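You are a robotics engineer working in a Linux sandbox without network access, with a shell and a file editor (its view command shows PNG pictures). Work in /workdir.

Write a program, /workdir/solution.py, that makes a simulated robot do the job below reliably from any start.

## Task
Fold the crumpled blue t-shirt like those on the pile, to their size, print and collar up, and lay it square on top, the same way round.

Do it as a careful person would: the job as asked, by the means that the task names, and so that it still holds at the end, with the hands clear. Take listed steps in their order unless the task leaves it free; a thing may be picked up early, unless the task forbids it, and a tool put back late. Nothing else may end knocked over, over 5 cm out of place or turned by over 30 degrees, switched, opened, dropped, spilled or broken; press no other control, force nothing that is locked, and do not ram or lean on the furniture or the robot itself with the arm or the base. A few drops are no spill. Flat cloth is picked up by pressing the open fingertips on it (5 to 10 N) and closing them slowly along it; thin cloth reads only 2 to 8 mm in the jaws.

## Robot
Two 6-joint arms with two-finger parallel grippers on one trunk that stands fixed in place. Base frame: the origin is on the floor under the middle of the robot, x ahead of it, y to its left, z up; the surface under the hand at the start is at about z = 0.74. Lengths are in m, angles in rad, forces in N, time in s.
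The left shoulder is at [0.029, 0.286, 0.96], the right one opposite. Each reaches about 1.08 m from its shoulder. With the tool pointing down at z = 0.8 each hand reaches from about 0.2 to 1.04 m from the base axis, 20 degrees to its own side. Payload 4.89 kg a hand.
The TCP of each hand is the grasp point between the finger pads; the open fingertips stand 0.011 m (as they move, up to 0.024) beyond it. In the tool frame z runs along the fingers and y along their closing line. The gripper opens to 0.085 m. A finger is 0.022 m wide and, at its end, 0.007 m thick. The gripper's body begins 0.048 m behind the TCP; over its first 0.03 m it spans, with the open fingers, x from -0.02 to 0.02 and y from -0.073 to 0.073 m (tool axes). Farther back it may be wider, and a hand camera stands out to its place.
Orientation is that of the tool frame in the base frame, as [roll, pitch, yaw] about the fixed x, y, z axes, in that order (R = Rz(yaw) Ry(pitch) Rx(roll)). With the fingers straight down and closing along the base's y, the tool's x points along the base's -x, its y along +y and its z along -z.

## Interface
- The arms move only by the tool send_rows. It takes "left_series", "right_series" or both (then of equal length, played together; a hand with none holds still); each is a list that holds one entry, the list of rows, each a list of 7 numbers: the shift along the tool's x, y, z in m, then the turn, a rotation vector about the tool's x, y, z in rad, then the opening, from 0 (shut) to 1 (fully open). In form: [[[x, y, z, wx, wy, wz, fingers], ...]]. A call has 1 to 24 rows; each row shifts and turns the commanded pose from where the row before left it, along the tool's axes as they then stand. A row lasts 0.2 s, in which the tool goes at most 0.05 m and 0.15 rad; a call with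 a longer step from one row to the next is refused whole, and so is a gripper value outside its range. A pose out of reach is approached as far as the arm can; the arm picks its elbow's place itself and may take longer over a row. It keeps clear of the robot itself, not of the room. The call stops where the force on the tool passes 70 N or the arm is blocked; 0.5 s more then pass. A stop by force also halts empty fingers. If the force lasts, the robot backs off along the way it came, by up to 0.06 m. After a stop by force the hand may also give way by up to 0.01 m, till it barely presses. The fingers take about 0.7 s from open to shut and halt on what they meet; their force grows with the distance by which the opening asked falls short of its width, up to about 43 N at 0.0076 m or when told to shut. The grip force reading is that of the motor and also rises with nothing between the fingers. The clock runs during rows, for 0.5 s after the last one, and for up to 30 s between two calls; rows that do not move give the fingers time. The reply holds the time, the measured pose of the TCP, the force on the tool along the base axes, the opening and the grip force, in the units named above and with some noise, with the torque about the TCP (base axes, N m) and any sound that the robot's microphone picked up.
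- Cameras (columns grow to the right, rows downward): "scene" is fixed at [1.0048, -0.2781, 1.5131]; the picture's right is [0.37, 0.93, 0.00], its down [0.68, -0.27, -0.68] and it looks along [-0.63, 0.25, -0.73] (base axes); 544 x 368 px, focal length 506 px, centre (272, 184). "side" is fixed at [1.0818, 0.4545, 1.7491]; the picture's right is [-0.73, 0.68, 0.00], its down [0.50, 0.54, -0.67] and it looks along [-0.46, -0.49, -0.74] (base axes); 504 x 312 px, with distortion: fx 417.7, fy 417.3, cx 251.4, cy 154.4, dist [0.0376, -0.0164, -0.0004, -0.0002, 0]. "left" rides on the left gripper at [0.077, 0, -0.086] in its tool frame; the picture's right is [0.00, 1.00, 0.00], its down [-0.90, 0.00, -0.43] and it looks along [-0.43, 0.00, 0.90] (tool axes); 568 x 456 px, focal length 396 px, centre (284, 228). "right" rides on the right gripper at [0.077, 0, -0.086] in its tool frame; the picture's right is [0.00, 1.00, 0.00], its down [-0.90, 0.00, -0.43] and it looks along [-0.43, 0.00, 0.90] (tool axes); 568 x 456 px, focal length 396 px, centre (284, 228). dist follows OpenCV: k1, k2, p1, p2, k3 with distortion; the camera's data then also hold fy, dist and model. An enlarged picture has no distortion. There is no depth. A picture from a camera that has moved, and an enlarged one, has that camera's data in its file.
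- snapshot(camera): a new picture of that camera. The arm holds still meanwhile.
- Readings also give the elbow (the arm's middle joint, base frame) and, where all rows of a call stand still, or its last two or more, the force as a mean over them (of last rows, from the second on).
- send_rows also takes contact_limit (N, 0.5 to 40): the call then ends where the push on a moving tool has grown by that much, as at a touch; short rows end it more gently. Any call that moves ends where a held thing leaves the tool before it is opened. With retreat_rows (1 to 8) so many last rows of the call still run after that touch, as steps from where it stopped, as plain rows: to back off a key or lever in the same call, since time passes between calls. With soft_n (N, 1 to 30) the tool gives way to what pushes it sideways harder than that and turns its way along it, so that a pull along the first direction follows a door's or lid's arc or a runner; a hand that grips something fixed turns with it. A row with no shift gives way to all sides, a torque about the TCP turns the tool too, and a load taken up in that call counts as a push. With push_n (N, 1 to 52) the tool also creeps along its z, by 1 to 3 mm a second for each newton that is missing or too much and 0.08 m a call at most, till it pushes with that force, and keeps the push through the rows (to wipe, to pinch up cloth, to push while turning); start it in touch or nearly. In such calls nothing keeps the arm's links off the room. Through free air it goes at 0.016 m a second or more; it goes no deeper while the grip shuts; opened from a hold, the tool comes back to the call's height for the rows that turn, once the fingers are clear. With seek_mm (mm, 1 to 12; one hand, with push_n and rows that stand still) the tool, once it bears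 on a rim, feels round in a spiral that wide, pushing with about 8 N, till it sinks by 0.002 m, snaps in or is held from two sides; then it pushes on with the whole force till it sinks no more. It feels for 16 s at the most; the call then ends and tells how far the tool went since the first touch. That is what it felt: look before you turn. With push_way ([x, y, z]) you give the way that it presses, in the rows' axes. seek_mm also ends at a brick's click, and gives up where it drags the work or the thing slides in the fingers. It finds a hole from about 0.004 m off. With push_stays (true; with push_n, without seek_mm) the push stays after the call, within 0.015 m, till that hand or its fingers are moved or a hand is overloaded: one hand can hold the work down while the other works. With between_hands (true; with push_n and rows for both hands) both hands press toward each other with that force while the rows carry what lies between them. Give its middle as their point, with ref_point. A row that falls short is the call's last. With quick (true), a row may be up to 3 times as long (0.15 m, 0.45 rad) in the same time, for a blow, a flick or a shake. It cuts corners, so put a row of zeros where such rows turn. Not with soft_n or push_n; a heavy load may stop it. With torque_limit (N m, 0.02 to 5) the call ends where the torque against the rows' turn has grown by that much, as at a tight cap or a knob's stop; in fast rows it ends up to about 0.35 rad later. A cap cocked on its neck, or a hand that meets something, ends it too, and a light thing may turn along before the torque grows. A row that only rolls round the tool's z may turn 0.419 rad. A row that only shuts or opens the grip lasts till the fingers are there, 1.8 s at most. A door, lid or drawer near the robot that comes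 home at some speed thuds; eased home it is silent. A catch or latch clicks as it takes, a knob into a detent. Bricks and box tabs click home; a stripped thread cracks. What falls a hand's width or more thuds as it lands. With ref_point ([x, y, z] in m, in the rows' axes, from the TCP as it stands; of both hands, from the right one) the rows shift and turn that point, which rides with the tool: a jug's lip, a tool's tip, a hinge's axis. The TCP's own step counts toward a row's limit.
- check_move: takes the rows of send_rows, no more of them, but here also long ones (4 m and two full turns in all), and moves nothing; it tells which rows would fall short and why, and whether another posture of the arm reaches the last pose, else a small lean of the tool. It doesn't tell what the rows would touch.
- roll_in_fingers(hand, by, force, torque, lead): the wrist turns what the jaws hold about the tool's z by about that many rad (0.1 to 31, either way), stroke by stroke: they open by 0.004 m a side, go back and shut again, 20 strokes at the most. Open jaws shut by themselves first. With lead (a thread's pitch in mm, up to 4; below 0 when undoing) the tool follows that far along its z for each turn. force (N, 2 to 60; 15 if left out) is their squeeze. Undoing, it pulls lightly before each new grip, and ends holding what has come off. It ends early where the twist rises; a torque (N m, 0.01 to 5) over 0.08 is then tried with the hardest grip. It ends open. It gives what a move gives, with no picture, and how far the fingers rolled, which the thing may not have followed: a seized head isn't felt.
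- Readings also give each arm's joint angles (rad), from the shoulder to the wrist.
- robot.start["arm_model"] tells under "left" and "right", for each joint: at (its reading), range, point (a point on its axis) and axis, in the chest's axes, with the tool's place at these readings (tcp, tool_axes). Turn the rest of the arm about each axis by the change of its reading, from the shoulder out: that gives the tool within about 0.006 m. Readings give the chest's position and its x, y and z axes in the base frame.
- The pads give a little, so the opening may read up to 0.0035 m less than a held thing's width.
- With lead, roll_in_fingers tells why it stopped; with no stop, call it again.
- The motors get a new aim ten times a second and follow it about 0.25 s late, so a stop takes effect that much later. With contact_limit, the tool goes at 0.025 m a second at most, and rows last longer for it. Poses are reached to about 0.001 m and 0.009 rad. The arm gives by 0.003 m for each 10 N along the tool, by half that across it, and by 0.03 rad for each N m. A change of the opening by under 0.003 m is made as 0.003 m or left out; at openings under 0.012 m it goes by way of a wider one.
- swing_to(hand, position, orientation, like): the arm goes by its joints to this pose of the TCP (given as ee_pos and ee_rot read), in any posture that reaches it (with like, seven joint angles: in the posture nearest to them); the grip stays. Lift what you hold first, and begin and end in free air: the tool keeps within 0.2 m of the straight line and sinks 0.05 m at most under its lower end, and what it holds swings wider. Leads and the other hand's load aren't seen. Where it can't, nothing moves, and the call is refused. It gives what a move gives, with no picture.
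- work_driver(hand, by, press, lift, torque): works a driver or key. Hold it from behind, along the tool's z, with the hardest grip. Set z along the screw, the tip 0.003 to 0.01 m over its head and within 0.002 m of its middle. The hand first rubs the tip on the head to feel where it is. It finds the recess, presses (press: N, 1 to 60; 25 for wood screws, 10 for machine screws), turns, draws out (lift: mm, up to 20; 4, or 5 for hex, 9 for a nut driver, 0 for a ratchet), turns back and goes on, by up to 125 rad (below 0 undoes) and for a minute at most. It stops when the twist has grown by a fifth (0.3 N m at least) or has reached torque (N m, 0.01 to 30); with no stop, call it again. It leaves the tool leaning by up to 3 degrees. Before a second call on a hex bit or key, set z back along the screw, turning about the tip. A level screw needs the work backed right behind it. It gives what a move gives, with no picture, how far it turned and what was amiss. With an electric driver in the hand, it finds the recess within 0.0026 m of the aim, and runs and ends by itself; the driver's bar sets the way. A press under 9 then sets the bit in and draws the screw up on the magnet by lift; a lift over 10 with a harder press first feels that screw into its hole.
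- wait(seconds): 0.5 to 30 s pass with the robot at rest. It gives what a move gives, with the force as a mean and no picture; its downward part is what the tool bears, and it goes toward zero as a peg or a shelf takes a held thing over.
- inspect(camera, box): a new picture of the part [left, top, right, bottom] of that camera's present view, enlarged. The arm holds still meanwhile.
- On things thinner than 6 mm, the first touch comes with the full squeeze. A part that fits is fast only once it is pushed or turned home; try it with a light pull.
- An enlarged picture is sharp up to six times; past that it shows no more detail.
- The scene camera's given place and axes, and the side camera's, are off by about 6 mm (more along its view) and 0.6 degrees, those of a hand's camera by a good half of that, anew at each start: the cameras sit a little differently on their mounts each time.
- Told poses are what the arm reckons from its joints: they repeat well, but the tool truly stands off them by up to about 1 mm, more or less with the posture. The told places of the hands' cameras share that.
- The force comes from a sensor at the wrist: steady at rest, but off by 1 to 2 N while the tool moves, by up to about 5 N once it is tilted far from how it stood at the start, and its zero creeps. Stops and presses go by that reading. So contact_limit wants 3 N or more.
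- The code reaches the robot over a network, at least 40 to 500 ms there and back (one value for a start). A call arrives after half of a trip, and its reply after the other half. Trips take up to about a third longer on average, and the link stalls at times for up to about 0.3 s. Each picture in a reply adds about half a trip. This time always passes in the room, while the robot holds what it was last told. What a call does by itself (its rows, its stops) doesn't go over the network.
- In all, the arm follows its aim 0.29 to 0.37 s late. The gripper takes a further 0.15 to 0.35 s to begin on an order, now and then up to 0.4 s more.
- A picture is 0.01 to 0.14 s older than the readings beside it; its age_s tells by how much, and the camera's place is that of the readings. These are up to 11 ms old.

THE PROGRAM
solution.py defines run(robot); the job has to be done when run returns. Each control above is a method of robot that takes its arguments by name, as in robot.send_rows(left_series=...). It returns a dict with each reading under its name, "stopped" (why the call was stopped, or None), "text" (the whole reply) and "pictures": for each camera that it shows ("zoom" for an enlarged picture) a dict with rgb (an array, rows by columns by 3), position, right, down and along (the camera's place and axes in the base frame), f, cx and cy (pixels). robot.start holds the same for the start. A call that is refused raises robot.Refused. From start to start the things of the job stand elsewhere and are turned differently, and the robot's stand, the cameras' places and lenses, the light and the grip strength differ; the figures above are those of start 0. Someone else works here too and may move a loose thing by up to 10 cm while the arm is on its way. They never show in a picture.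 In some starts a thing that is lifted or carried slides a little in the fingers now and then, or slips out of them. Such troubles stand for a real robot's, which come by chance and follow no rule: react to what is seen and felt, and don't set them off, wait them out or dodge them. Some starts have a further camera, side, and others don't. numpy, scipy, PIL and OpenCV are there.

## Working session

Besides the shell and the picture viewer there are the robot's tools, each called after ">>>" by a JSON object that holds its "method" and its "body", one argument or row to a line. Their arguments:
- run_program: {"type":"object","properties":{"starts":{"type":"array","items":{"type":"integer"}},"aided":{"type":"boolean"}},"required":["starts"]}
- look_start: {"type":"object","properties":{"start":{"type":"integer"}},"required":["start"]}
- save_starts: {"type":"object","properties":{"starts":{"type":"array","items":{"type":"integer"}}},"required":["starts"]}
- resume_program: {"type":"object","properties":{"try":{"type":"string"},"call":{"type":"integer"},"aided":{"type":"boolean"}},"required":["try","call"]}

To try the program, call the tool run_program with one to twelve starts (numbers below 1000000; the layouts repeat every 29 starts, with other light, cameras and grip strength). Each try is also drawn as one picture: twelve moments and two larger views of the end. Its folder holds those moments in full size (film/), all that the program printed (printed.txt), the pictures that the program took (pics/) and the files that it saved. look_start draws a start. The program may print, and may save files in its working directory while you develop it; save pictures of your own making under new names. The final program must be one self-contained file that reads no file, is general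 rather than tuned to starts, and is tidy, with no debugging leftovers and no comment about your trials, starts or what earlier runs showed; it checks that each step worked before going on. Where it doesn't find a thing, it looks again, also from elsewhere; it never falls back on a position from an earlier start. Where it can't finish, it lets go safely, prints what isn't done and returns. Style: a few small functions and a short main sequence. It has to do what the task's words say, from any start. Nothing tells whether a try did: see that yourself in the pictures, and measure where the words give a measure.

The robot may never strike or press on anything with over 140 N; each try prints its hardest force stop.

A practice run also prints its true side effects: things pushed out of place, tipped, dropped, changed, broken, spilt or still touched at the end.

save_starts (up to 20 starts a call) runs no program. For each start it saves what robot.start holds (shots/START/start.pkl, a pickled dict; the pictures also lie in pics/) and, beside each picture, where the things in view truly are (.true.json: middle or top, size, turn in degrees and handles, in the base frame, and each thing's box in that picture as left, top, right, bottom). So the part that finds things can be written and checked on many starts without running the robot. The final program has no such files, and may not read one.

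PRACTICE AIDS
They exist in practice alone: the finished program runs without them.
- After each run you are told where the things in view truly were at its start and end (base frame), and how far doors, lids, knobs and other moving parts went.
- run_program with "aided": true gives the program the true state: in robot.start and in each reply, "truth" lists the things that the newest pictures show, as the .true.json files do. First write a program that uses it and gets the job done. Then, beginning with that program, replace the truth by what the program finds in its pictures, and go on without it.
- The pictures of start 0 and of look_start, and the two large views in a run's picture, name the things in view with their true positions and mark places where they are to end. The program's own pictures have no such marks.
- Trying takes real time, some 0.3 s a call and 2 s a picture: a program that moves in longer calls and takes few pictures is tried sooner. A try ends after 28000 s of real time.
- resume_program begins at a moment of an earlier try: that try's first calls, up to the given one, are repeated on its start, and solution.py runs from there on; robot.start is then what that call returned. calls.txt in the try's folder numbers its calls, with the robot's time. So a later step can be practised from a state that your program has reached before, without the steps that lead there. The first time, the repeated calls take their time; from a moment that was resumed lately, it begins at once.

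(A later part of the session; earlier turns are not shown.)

View /workdir/view/a.png

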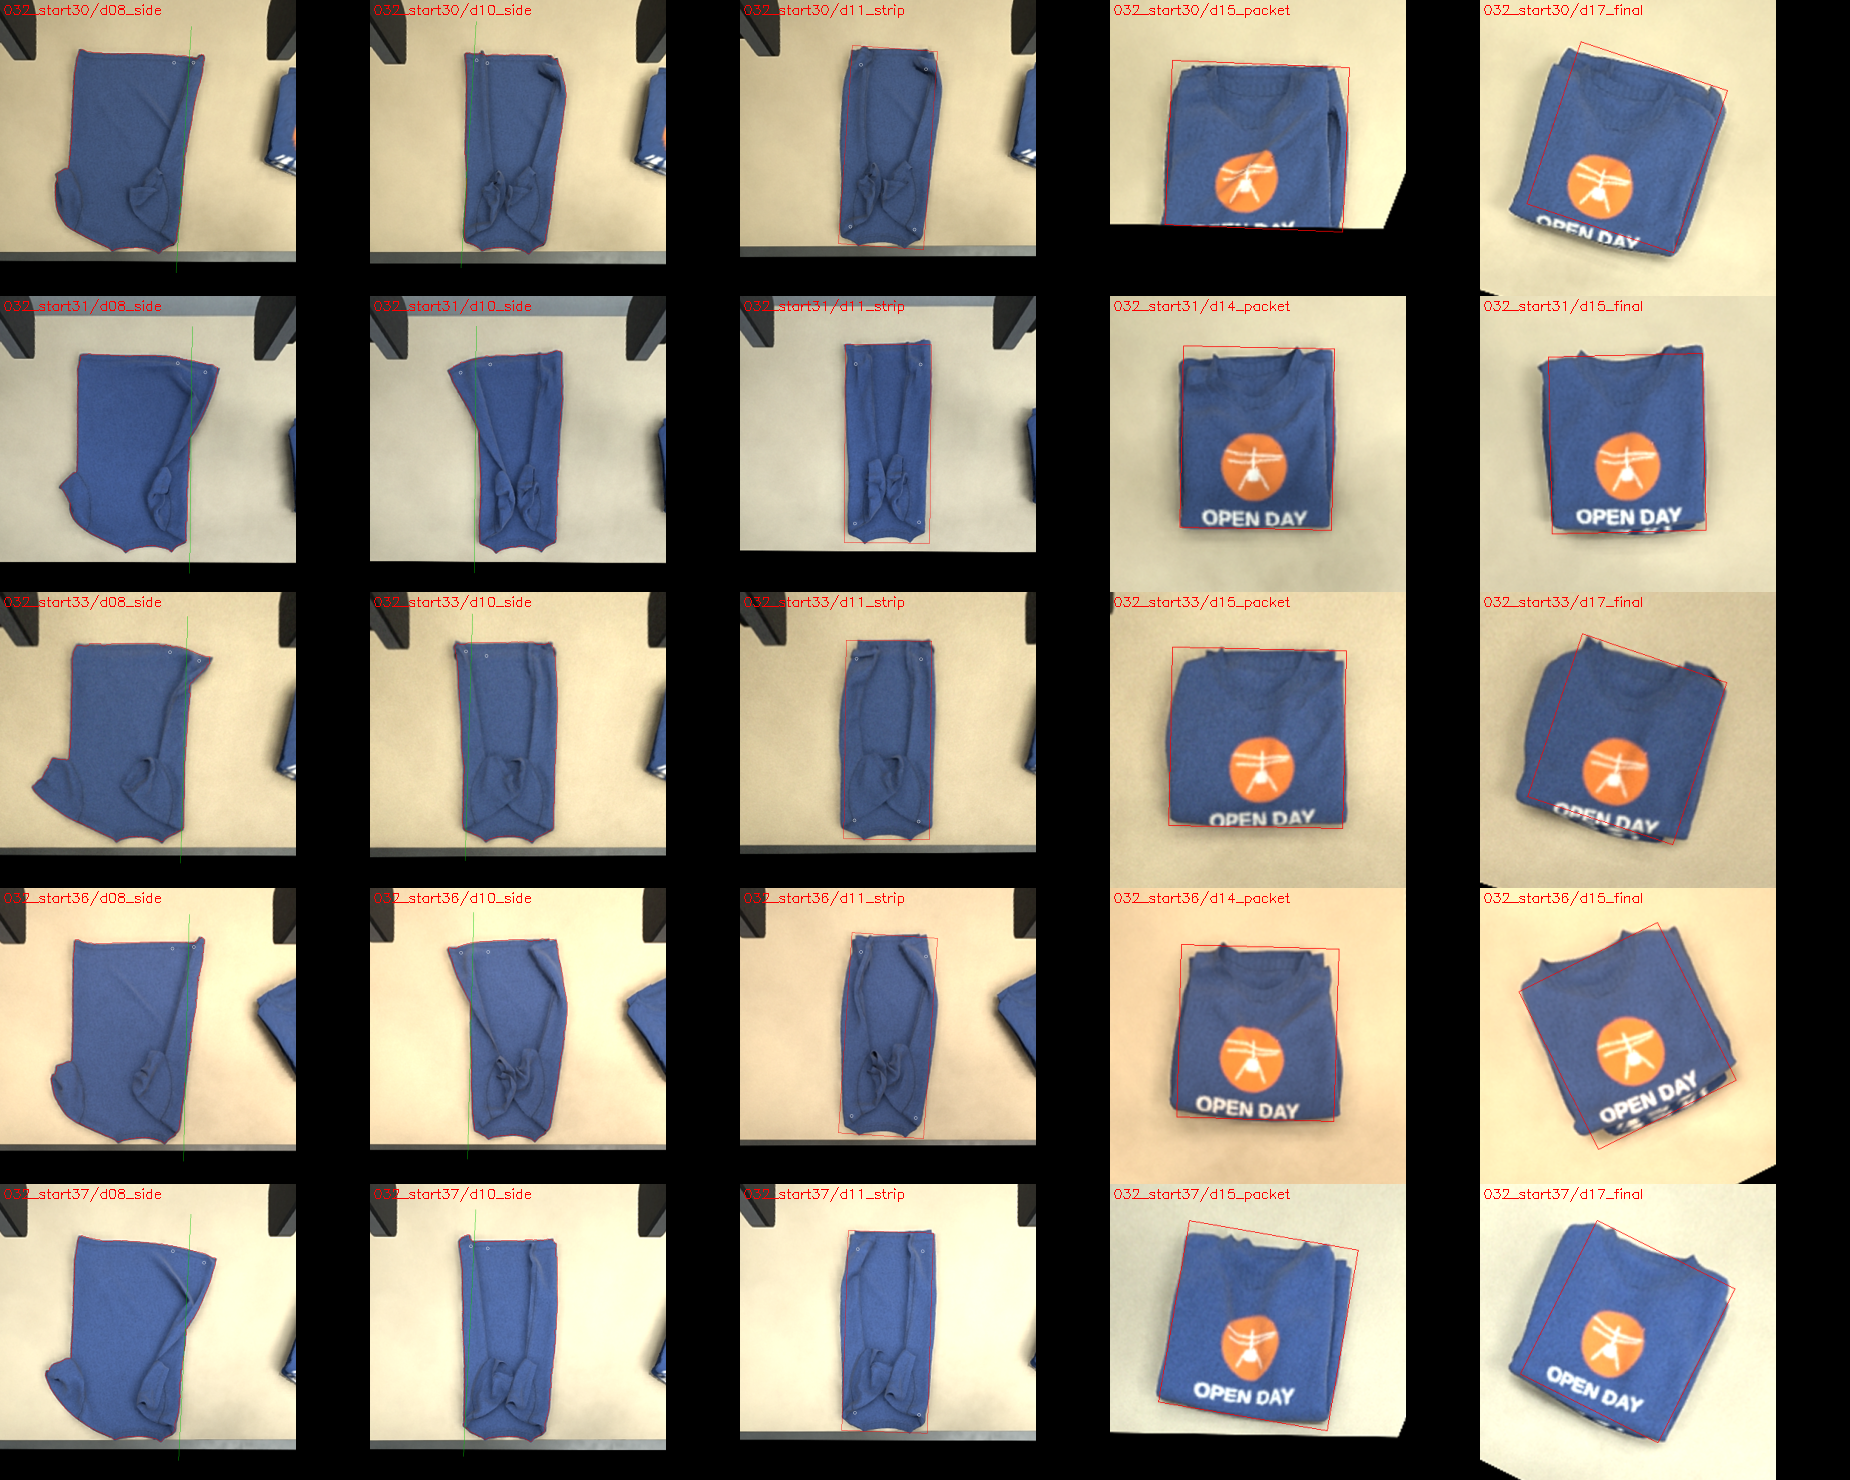

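```bash
cd /workdir && wc -l src/main.py && sed -n 1,420p src/main.py
```

```text
860 src/main.py
"""Fold the crumpled t-shirt like those on the pile and lay it on top of them."""
from collections import namedtuple
from contextlib import suppress

import cv2
import numpy as np
from scipy.spatial.transform import Rotation

HANDS = ("left", "right")
OTHER = {"left": "right", "right": "left"}
SIDE = {"left": 1, "right": -1}
TABLE = 0.74
OPEN = 0.085    # the fingers' widest gap
BITE = 0.028    # so much of a cloth's edge goes between the fingers
TIP = 0.024     # from the TCP to the shut fingertips
TILT = 0.22     # of the tool, to pinch up many layers
REACH = 1.05    # from a shoulder, for a hand that carries the folded shirt
ATTEMPTS = 10
CELL = 0.002    # of the maps seen from above
GRID = np.stack(np.meshgrid(np.arange(0.1, 1.4, CELL), np.arange(-1.1, 1.1, CELL), indexing="ij"), -1)

# Half the outline of a flat t-shirt about its middle: toward the hem, toward the side.
HALF_SHIRT = np.array([(-0.24, 0.06), (-0.195, 0.15), (-0.13, 0.26), (-0.045, 0.215),
                       (-0.05, 0.172), (0.09, 0.172), (0.23, 0.172)])
SHIRT = np.vstack([HALF_SHIRT, HALF_SHIRT[::-1] * (1, -1)])

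Aim = namedtuple("Aim", "xy z yaw gap tilt", defaults=(None, None, 0))
Pick = namedtuple("Pick", "xy out")    # a spot to pinch, and the way from it to the cloth's edge
View = namedtuple("View", "cloth logo table")
Packet = namedtuple("Packet", "frame length width top logo")
Desk = namedtuple("Desk", "top pile site")


class Setback(Exception):
    """A step did not work."""


class Missed(Setback):
    """The fingers shut on nothing."""


def require(condition, trouble):
    if not condition:
        raise Setback(trouble)


def norm(vector):
    return np.linalg.norm(vector, axis=-1)


class Frame:
    """An origin on the table with an axis u, and v to the left of it."""

    def __init__(self, origin, axis):
        self.origin, self.u = np.asarray(origin, float), axis / norm(axis)
        self.v = np.array([-self.u[1], self.u[0]])
        self.yaw = np.arctan2(self.u[1], self.u[0])

    def at(self, along, across):
        return self.origin + np.multiply.outer(along, self.u) + np.multiply.outer(across, self.v)

    def local(self, points):
        return (points - self.origin) @ self.u, (points - self.origin) @ self.v


# ---------------------------------------------------------------- moving

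class Arms:
    """Moves the fingertips of both hands; a tool points down and leans outward only to reach."""

    def __init__(self, robot):
        self.robot, self.state = robot, robot.start
        chest = np.array(robot.start["chest position"])
        self.shoulder = {h: chest + robot.start["arm_model"][h]["point"][0] for h in HANDS}
        self.gap = {h: OPEN for h in HANDS}
        self.aim_error = {h: np.zeros(2) for h in HANDS}    # of the hand's camera: ahead, to the left

    def reach(self, hand, xy):
        return norm(xy - self.shoulder[hand][:2])

    def pose(self, hand):
        return np.array(self.state[hand + "_ee_pos"]), Rotation.from_euler("xyz", self.state[hand + "_ee_rot"])

    def place(self, hand):
        """Where the fingertips are."""
        position, turn = self.pose(hand)
        fingers = turn.apply([0, 0, 1])
        tip = position + TIP * fingers - [0, 0, 0.011 * norm(fingers[:2])]
        _, _, z, w = (turn * Rotation.from_rotvec([0, np.pi, 0])).as_quat()
        return Aim(tip[:2], tip[2], 2 * np.arctan(z / w), self.gap[hand])

    def holds(self, hand):
        return self.gap[hand] == 0 and self.state[hand + "_finger_gap"] > 0.001

    def tool_pose(self, hand, xy, z, yaw, tilt):
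        """The pose that puts the fingertips there, with the least lean that the arm needs for it."""
        out = (xy - self.shoulder[hand][:2]) / self.reach(hand, xy)
        lean = np.linspace(0, 1.1, 221)
        wrist = np.hypot(np.sqrt(max(self.reach(hand, xy) ** 2 - 0.127 ** 2, 0)) - 0.267 * np.sin(lean) - 0.1 * np.cos(lean),
                         z - self.shoulder[hand][2] + 0.267 * np.cos(lean) - 0.1 * np.sin(lean))
        lean = lean[np.argmin(np.maximum(wrist, 0.8))]
        turn = Rotation.from_rotvec([lean * out[1], -lean * out[0], 0]) * Rotation.from_euler("xyz", [tilt, np.pi, yaw])
        return np.array([*xy, z + 0.011 * np.sin(lean)]) - turn.apply([0, 0, TIP]), turn

    def path(self, hands, stops, speed):
        """Poses and gaps of the hands, about a row apart, on straight lines through the stops."""
        here = {h: np.hstack(self.place(h)) for h in hands}
        path = [{h: (*self.pose(h), self.gap[h]) for h in hands}]
        for stop in stops:
            there = dict(here)
            for h, (xy, z, yaw, gap, tilt) in stop.items():
                out = xy - self.shoulder[h][:2]
                there[h] = np.array([*xy, z, np.arctan2(out[1], out[0]) if yaw is None else yaw,
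                                     here[h][4] if gap is None else gap, tilt])
            count = max(max(norm(there[h][:3] - here[h][:3]) / (0.2 * speed), abs(there[h][3] - here[h][3]) / 0.13)
                        for h in hands)
            for share in np.linspace(0, 1, int(count) + 2)[1:]:
                between = {h: here[h] + share * (there[h] - here[h]) for h in hands}
                path.append({h: (*self.tool_pose(h, p[:2], p[2], p[3], p[5]), p[4]) for h, p in between.items()})
            here = there
        return path

    def move(self, *stops, speed=0.22, rest=0):
        """Goes through the stops (hand: Aim), then stands still for so many rows."""
        hands = [h for h in HANDS if any(h in stop for stop in stops)]
        held = [h for h in hands if self.holds(h)]
        path = self.path(hands, stops, speed)
        rows = [row for a, b in zip(path, path[1:] + path[-1:] * rest) for row in rows_between(a, b)]
        rows += rows[-1:] * (rest - 1)
        for first in range(0, len(rows), 24):
            part = rows[first:first + 24]
            self.send({h: [row[h][0] for row in part] for h in hands})
            for h in hands:
                require(h not in held or self.holds(h), f"the cloth slipped out of the {h} hand")
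                require(norm(self.pose(h)[0] - part[-1][h][1]) < 0.025, f"the {h} hand fell short")

    def grip(self, hands, gap, rest=0, **options):
        self.send({h: [[0] * 6 + [self.gap[h] / OPEN]] * rest + [[0] * 6 + [gap / OPEN]] for h in hands}, **options)

    def send(self, rows, **options):
        try:
            self.state = self.robot.send_rows(**{h + "_series": [r] for h, r in rows.items()}, **options)
        except self.robot.Refused as refusal:
            raise Setback(str(refusal))
        self.gap.update({h: r[-1][6] * OPEN for h, r in rows.items()})
        require(not self.state["stopped"], self.state["stopped"])

    def travel(self, first, *stops):
        """As move, but an idle hand makes way, and low hands first go straight up."""
        for hand, aim in list(first.items()):
            idle = OTHER[hand]
            if idle not in first and not self.holds(idle):
                first = {**first, idle: Aim(np.array([0.45, SIDE[idle] * max(0.3, SIDE[idle] * aim.xy[1] + 0.38)]), 1.05)}
        low = {h: self.place(h) for h in first if self.place(h).z < TABLE + 0.09}
        rise = [{h: p._replace(z=p.z + 0.06) for h, p in low.items()}] if low else []
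        self.move(*rise, first, *stops)


def rows_between(start, end):
    """Rows (hand: the row and the position it leads to) that keep within a row's limits."""
    shift = {h: end[h][0] - start[h][0] for h in start}
    turn = {h: (start[h][1].inv() * end[h][1]).as_rotvec() for h in start}
    count = 1 + int(max(max(norm(shift[h]) / 0.0495, norm(turn[h]) / 0.148) for h in start))
    for i in range(count):
        row = {}
        for h, (position, rotation, _) in start.items():
            axes = rotation * Rotation.from_rotvec(turn[h] * i / count)
            numbers = [*axes.inv().apply(shift[h] / count), *turn[h] / count, np.clip(end[h][2] / OPEN, 0, 1)]
            row[h] = [float(n) for n in numbers], position + shift[h] * (i + 1) / count
        yield row


# ---------------------------------------------------------------- seeing

def see(picture, height=TABLE + 0.004):
    """Maps of what the picture shows, taken to lie at that height. Colours count against the table's."""
    rgb = cv2.GaussianBlur(picture["rgb"].astype(np.float32), (0, 0), 0.8) + 4
    warmth = np.log(rgb[..., 0] / rgb[..., 2])
    warmth -= np.percentile(warmth[(rgb.max(2) > 40) & (warmth < 0.75)], 85)
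    light = rgb[..., 2] / np.median(rgb[..., 2][abs(warmth) < 0.05])
    ray = np.dstack([GRID, np.full(GRID.shape[:2], height)]) - picture["position"]
    depth = np.maximum(ray @ picture["along"], 1e-3)
    column = (picture["cx"] + picture["f"] * (ray @ picture["right"]) / depth).astype(np.float32)
    row = (picture["cy"] + picture["f"] * (ray @ picture["down"]) / depth).astype(np.float32)
    warmth, light = (cv2.remap(image, column, row, cv2.INTER_LINEAR) for image in (warmth, light))
    DEV['ortho'] = cv2.remap(picture["rgb"], column, row, cv2.INTER_LINEAR)  #dev
    blue = morph((warmth < -0.55) & (light > 0.2), cv2.MORPH_OPEN, 0.002)
    white = (warmth < -0.2) & (light > 0.85) & morph(blue, cv2.MORPH_DILATE, 0.016)
    logo = morph((warmth > 0.4) & (light > 0.1), cv2.MORPH_CLOSE, 0.012)
    table = morph((abs(warmth) < 0.11) & (light > 0.4), cv2.MORPH_OPEN, 0.02)
    return View(morph(blue | white | logo, cv2.MORPH_CLOSE, 0.004), logo, table)


def morph(mask, operation, radius):
    size = 2 * round(radius / CELL) + 1
    return cv2.morphologyEx(mask.astype(np.uint8), operation, cv2.getStructuringElement(cv2.MORPH_ELLIPSE, (size, size))) > 0


def outlines(mask):
    """The outlines of a map's patches, largest first."""
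    found, _ = cv2.findContours(mask.astype(np.uint8), cv2.RETR_EXTERNAL, cv2.CHAIN_APPROX_NONE)
    return sorted((GRID[c[:, 0, 1], c[:, 0, 0]] for c in found), key=area, reverse=True)


def area(outline):
    return cv2.contourArea(outline.astype(np.float32))


def cells(points):
    return np.round((points - GRID[0, 0]) / CELL).astype(np.int32)


def filled(outline):
    return cv2.fillPoly(np.zeros(GRID.shape[:2], np.uint8), [cells(outline)[:, ::-1]], 1) > 0


def box(points, toward):
    """The least rectangle round the points: its frame, with u as near that direction as may be, length and width."""
    middle, _, angle = cv2.minAreaRect(points.astype(np.float32))
    angles = np.radians(angle + 90 * np.arange(4))
    axes = np.column_stack([np.cos(angles), np.sin(angles)])
    frame = Frame(middle, axes[np.argmax(axes @ toward)])
    return frame, *np.ptp(frame.local(points), axis=1)


def covered(pile, margin):
    along, across = pile.frame.local(GRID)
    return (abs(along) < pile.length / 2 + margin) & (abs(across) < pile.width / 2 + margin)


def find_packets(view, top):
    """Folded shirts in view. The logo lies nearer the fold than the collar, so u points to the collar."""
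    patches = outlines(morph(filled_all(view.cloth), cv2.MORPH_OPEN, 0.04))
    for logo in outlines(view.logo):
        middle, radius = cv2.minEnclosingCircle(logo.astype(np.float32))
        if radius < 0.03 or area(logo) < 0.65 * np.pi * radius ** 2:
            continue
        middle = GRID[filled(logo)].mean(0)
        for patch in patches:
            frame, length, width = box(patch, GRID[filled(patch)].mean(0) - middle)
            if filled(patch)[tuple(cells(middle))] and max(length, width) < 0.33 and area(patch) > 0.75 * length * width:
                along, across = frame.local(GRID[view.cloth & morph(filled(patch), cv2.MORPH_DILATE, 0.02)])
                along = along[abs(across) < width / 3]
                yield Packet(Frame(frame.at((along.min() + along.max()) / 2, 0), frame.u), np.ptp(along), width, top, middle)


def filled_all(mask):
    return np.any([filled(outline) for outline in outlines(mask)[:4]] + [mask], axis=0)


def picture_of(arms, hand, xy, z=1.27, yaw=0.0):
    """A picture of that spot from above."""
    ahead = Frame((0, 0), np.array([np.cos(yaw), np.sin(yaw)]))
    arms.travel({hand: Aim(xy - (0.36 * (z + 0.11 - TABLE) - 0.077) * ahead.u, z, yaw, OPEN)})
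    picture = arms.robot.snapshot(camera=hand)["pictures"][hand]
    return {**picture, "position": np.subtract(picture["position"], [*ahead.at(*arms.aim_error[hand]), 0])}


def nearer(arms, xy):
    return min(HANDS, key=lambda hand: arms.reach(hand, xy))


def measure_pile(arms, pile):
    """Two pictures from above give the pile's height, then its outline at that height."""
    hand = nearer(arms, pile.frame.origin)
    pictures, logos = [], []
    for across in (0.06, -0.06):
        pictures.append(picture_of(arms, hand, pile.frame.at(0, across), 1.12, pile.frame.yaw))
        found = packet_near(pictures[-1], pile)
        logos.append(found.logo)
    slopes = [(p["position"][:2] - logo) / (p["position"][2] - pile.top) for p, logo in zip(pictures, logos)]
    parallax = slopes[0] - slopes[1]
    pile = pile._replace(top=pile.top + (logos[1] - logos[0]) @ parallax / (parallax @ parallax))
    a, b = (packet_near(picture, pile) for picture in pictures)
    pile = Packet(Frame((a.frame.origin + b.frame.origin) / 2, a.frame.u + b.frame.u),
                  (a.length + b.length) / 2, (a.width + b.width) / 2, pile.top, (a.logo + b.logo) / 2)
    note('pile', pile.frame.origin, np.degrees(pile.frame.yaw), pile.length, pile.width, pile.top, pile.frame.local(pile.logo))  #dev
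    show('pile', pile.frame.origin, [corners_of(*pile[:3])], half=0.2)  #dev
    return pile


def packet_near(picture, pile):
    found = [p for p in find_packets(see(picture, pile.top), pile.top) if norm(p.frame.origin - pile.frame.origin) < 0.16]
    require(found, "the pile is not where it was")
    return found[0]


def survey(arms, known):
    """Finds the table, the pile and the loose shirt; a shirt that is nowhere else lies on the known pile."""
    table = cloth = np.zeros(GRID.shape[:2], bool)
    packets = [known.pile] if known else []
    for x, y in ((0.42, 0.3), (0.3, 0.25), (0.55, 0.2), (0.45, 0.45)):
        arms.travel({h: Aim(np.array([x, SIDE[h] * y]), 1.34, 0.0, OPEN) for h in HANDS})
        for hand in HANDS:
            picture = arms.robot.snapshot(camera=hand)["pictures"][hand]
            view = see(picture)
            for patch in outlines(view.table)[:1]:
                table = table | filled(patch)
            cloth = cloth | view.cloth
            packets += find_packets(see(picture, TABLE + 0.04), TABLE + 0.04)
        if packets and table.any():
            top = filled(cv2.convexHull(GRID[table].astype(np.float32))[:, 0])
            pile = known.pile if known else max(packets, key=lambda p: min(p.length, p.width))
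            loose = outlines(cloth & top & ~covered(pile, 0.05))
            if loose and area(loose[0]) > 0.015:
                with suppress(Setback):
                    pile = measure_pile(arms, pile)
                return Desk(top, pile, plan_site(arms, top, pile)), loose[0].mean(0)
    require(known, "the shirt and the pile were not both found")
    return known, None


def room(free, spots, shape):
    """How clear of the bounds of the free map a shape's points stay at each of those spots."""
    under = cells(spots[:, None] + shape).clip(0, np.array(free.shape) - 1) + 1
    clearance = cv2.distanceTransform(np.pad(free, 1).astype(np.uint8), cv2.DIST_L2, 5) * CELL
    return clearance[under[..., 0], under[..., 1]].min(1)


def plan_site(arms, top, pile):
    """Where the flat shirt lies clear of the pile and the table's edge, with little stretch of the arms."""
    edges = Frame((0, 0), box(GRID[top], np.array([1, 0]))[0].u)
    spots = GRID[230:-150:5, 150:-150:5].reshape(-1, 2)
    shirt = edges.at(*np.vstack([SHIRT, SHIRT / 2, SHIRT * (1, 0), SHIRT * (-0.9, 0.9)]).T)
    clear = room(top & ~covered(pile, 0.02), spots, shirt)
    strain = np.max([arms.reach(h, spots + edges.at(0.22, SIDE[h] * 0.06)) for h in HANDS], 0)
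    best = np.argmin(strain + 3 * np.maximum(strain - 0.92, 0) - 2 * np.minimum(clear, 0.06) + 9 * (clear < 0.02))
    require(clear[best] >= 0.02, "there is no room to spread the shirt")
    note('site', spots[best], np.degrees(edges.yaw), strain[best], clear[best])  #dev
    return Frame(spots[best], edges.u)


def find_shirt(arms, desk, xy=None, turn=0):
    """The outline of the shirt near that spot, and whether its print shows."""
    xy = desk.site.origin if xy is None else xy
    for _ in range(3):
        view = see(picture_of(arms, nearer(arms, xy), xy, yaw=desk.site.yaw + turn))
        patches = outlines(view.cloth & desk.top & ~covered(desk.pile, 0.012))
        require(patches and area(patches[0]) > 0.01, "the shirt is not in view")
        middle = (patches[0].min(0) + patches[0].max(0)) / 2
        if norm(middle - xy) < 0.15:
            break
        xy = middle
    return patches[0], (view.logo & filled(patches[0])).sum() * CELL ** 2 > 0.0042


def calibrate(arms, desk):
    """The flat shirt seems to shift as the camera turns; that tells how far off the camera's aim is."""
    hand = nearer(arms, desk.site.origin)
    turn = -SIDE[hand]
    turned, straight = (complex(*GRID[filled(find_shirt(arms, desk, turn=t)[0])].mean(0)) for t in (turn, 0))
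    error = (turned - straight) / (np.exp(1j * turn) - 1) / np.exp(1j * desk.site.yaw)
    note('aim', error.real, error.imag)  #dev
    if abs(error) < 0.02:
        arms.aim_error[hand] += (error.real, error.imag)


def corner(outline, direction, bite=0.025):
    """The pick that far inside the outline's farthest point in that direction."""
    tip = outline[np.argmax(outline @ direction)]
    out = tip - GRID[filled(outline) & (norm(GRID - tip) < 0.05)].mean(0)
    return Pick(tip - bite * out / norm(out), out / norm(out))


def rim(outline, xy, out, bite=BITE):
    """The pick that far inside the place where a line from that spot leaves the outline."""
    along, across = Frame(xy, out).local(outline)
    require(np.any(abs(across) < 0.006), "the shirt's edge is not where it should be")
    return Pick(xy + (along[abs(across) < 0.006].max() - bite) * out, out)


def hem_corner(outline, frame, hand):
    """The pick at the hem's corner on that hand's side, with the shirt's side edge between the fingers."""
    tip = Frame(*corner(outline, frame.u + 0.8 * SIDE[hand] * frame.v, 0))
    end, out = (tip.u - SIDE[hand] * tip.v) / np.sqrt(2), (tip.u + SIDE[hand] * tip.v) / np.sqrt(2)
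    return rim(outline, tip.origin - 0.018 * end, out)


def sleeve_end(outline, frame, hand):
    return rim(outline, frame.at(-0.12, 0), SIDE[hand] * frame.v)


# ---------------------------------------------------------------- handling cloth

def shutting_along(way, near):
    """The yaw, nearest the given one, at which the fingers shut along that way."""
    return near + (np.arctan2(way[1], way[0]) - near) % np.pi - np.pi / 2


def straddle(arms, desk, hand, pick, gap):
    """The aim above the table with one fingertip over the pick, and the other that far out from it."""
    xy, out = pick
    arm = Frame(xy, xy - arms.shoulder[hand][:2])
    if arms.reach(hand, xy) > 0.9:
        out = arm.v * np.sign(arm.v @ out)
    require(not covered(desk.pile, 0.018)[tuple(cells(np.array([xy, xy + gap * out])).T)].any(),
            "the shirt lies too near the pile")
    return Aim(xy + gap / 2 * out, TABLE + 0.06, shutting_along(out, arm.yaw - 0.3 * SIDE[hand]), gap)


def pinch(arms, desk, picks, gap=0.042, tilt=0.0):
    """Presses one fingertip on the cloth (hand: Pick), and sweeps the edge in to it with the other.

    On many layers, a tilt keeps the sweeping fingertip down on the table."""
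    aims, rows = {}, {}
    for h, pick in picks.items():
        aim = straddle(arms, desk, h, pick, gap)
        inward = np.sign((aim.xy - pick.xy) @ [np.sin(aim.yaw), -np.cos(aim.yaw)])
        aims[h] = aim._replace(tilt=-inward * tilt)
        rows[h] = [[0, float(step * inward * gap / 6), step * tilt * gap / 3, 0, 0, 0, share * gap / OPEN]
                   for step, share in ((0, 1), (0, 1), (0, 1), (1, 0.67), (1, 0.33), (1, 0), (0, 0))]
    arms.travel(aims, {h: aim._replace(z=TABLE + 0.008 + 0.025 * tilt) for h, aim in aims.items()})
    arms.send(rows, push_n=7)
    snap(arms, picks)  #dev
    note('gaps', [arms.state[h + '_finger_gap'] * 1000 for h in picks])  #dev
    if not all(arms.holds(h) for h in picks):
        arms.grip(picks, gap)
        raise Missed("the fingers missed the cloth")
```

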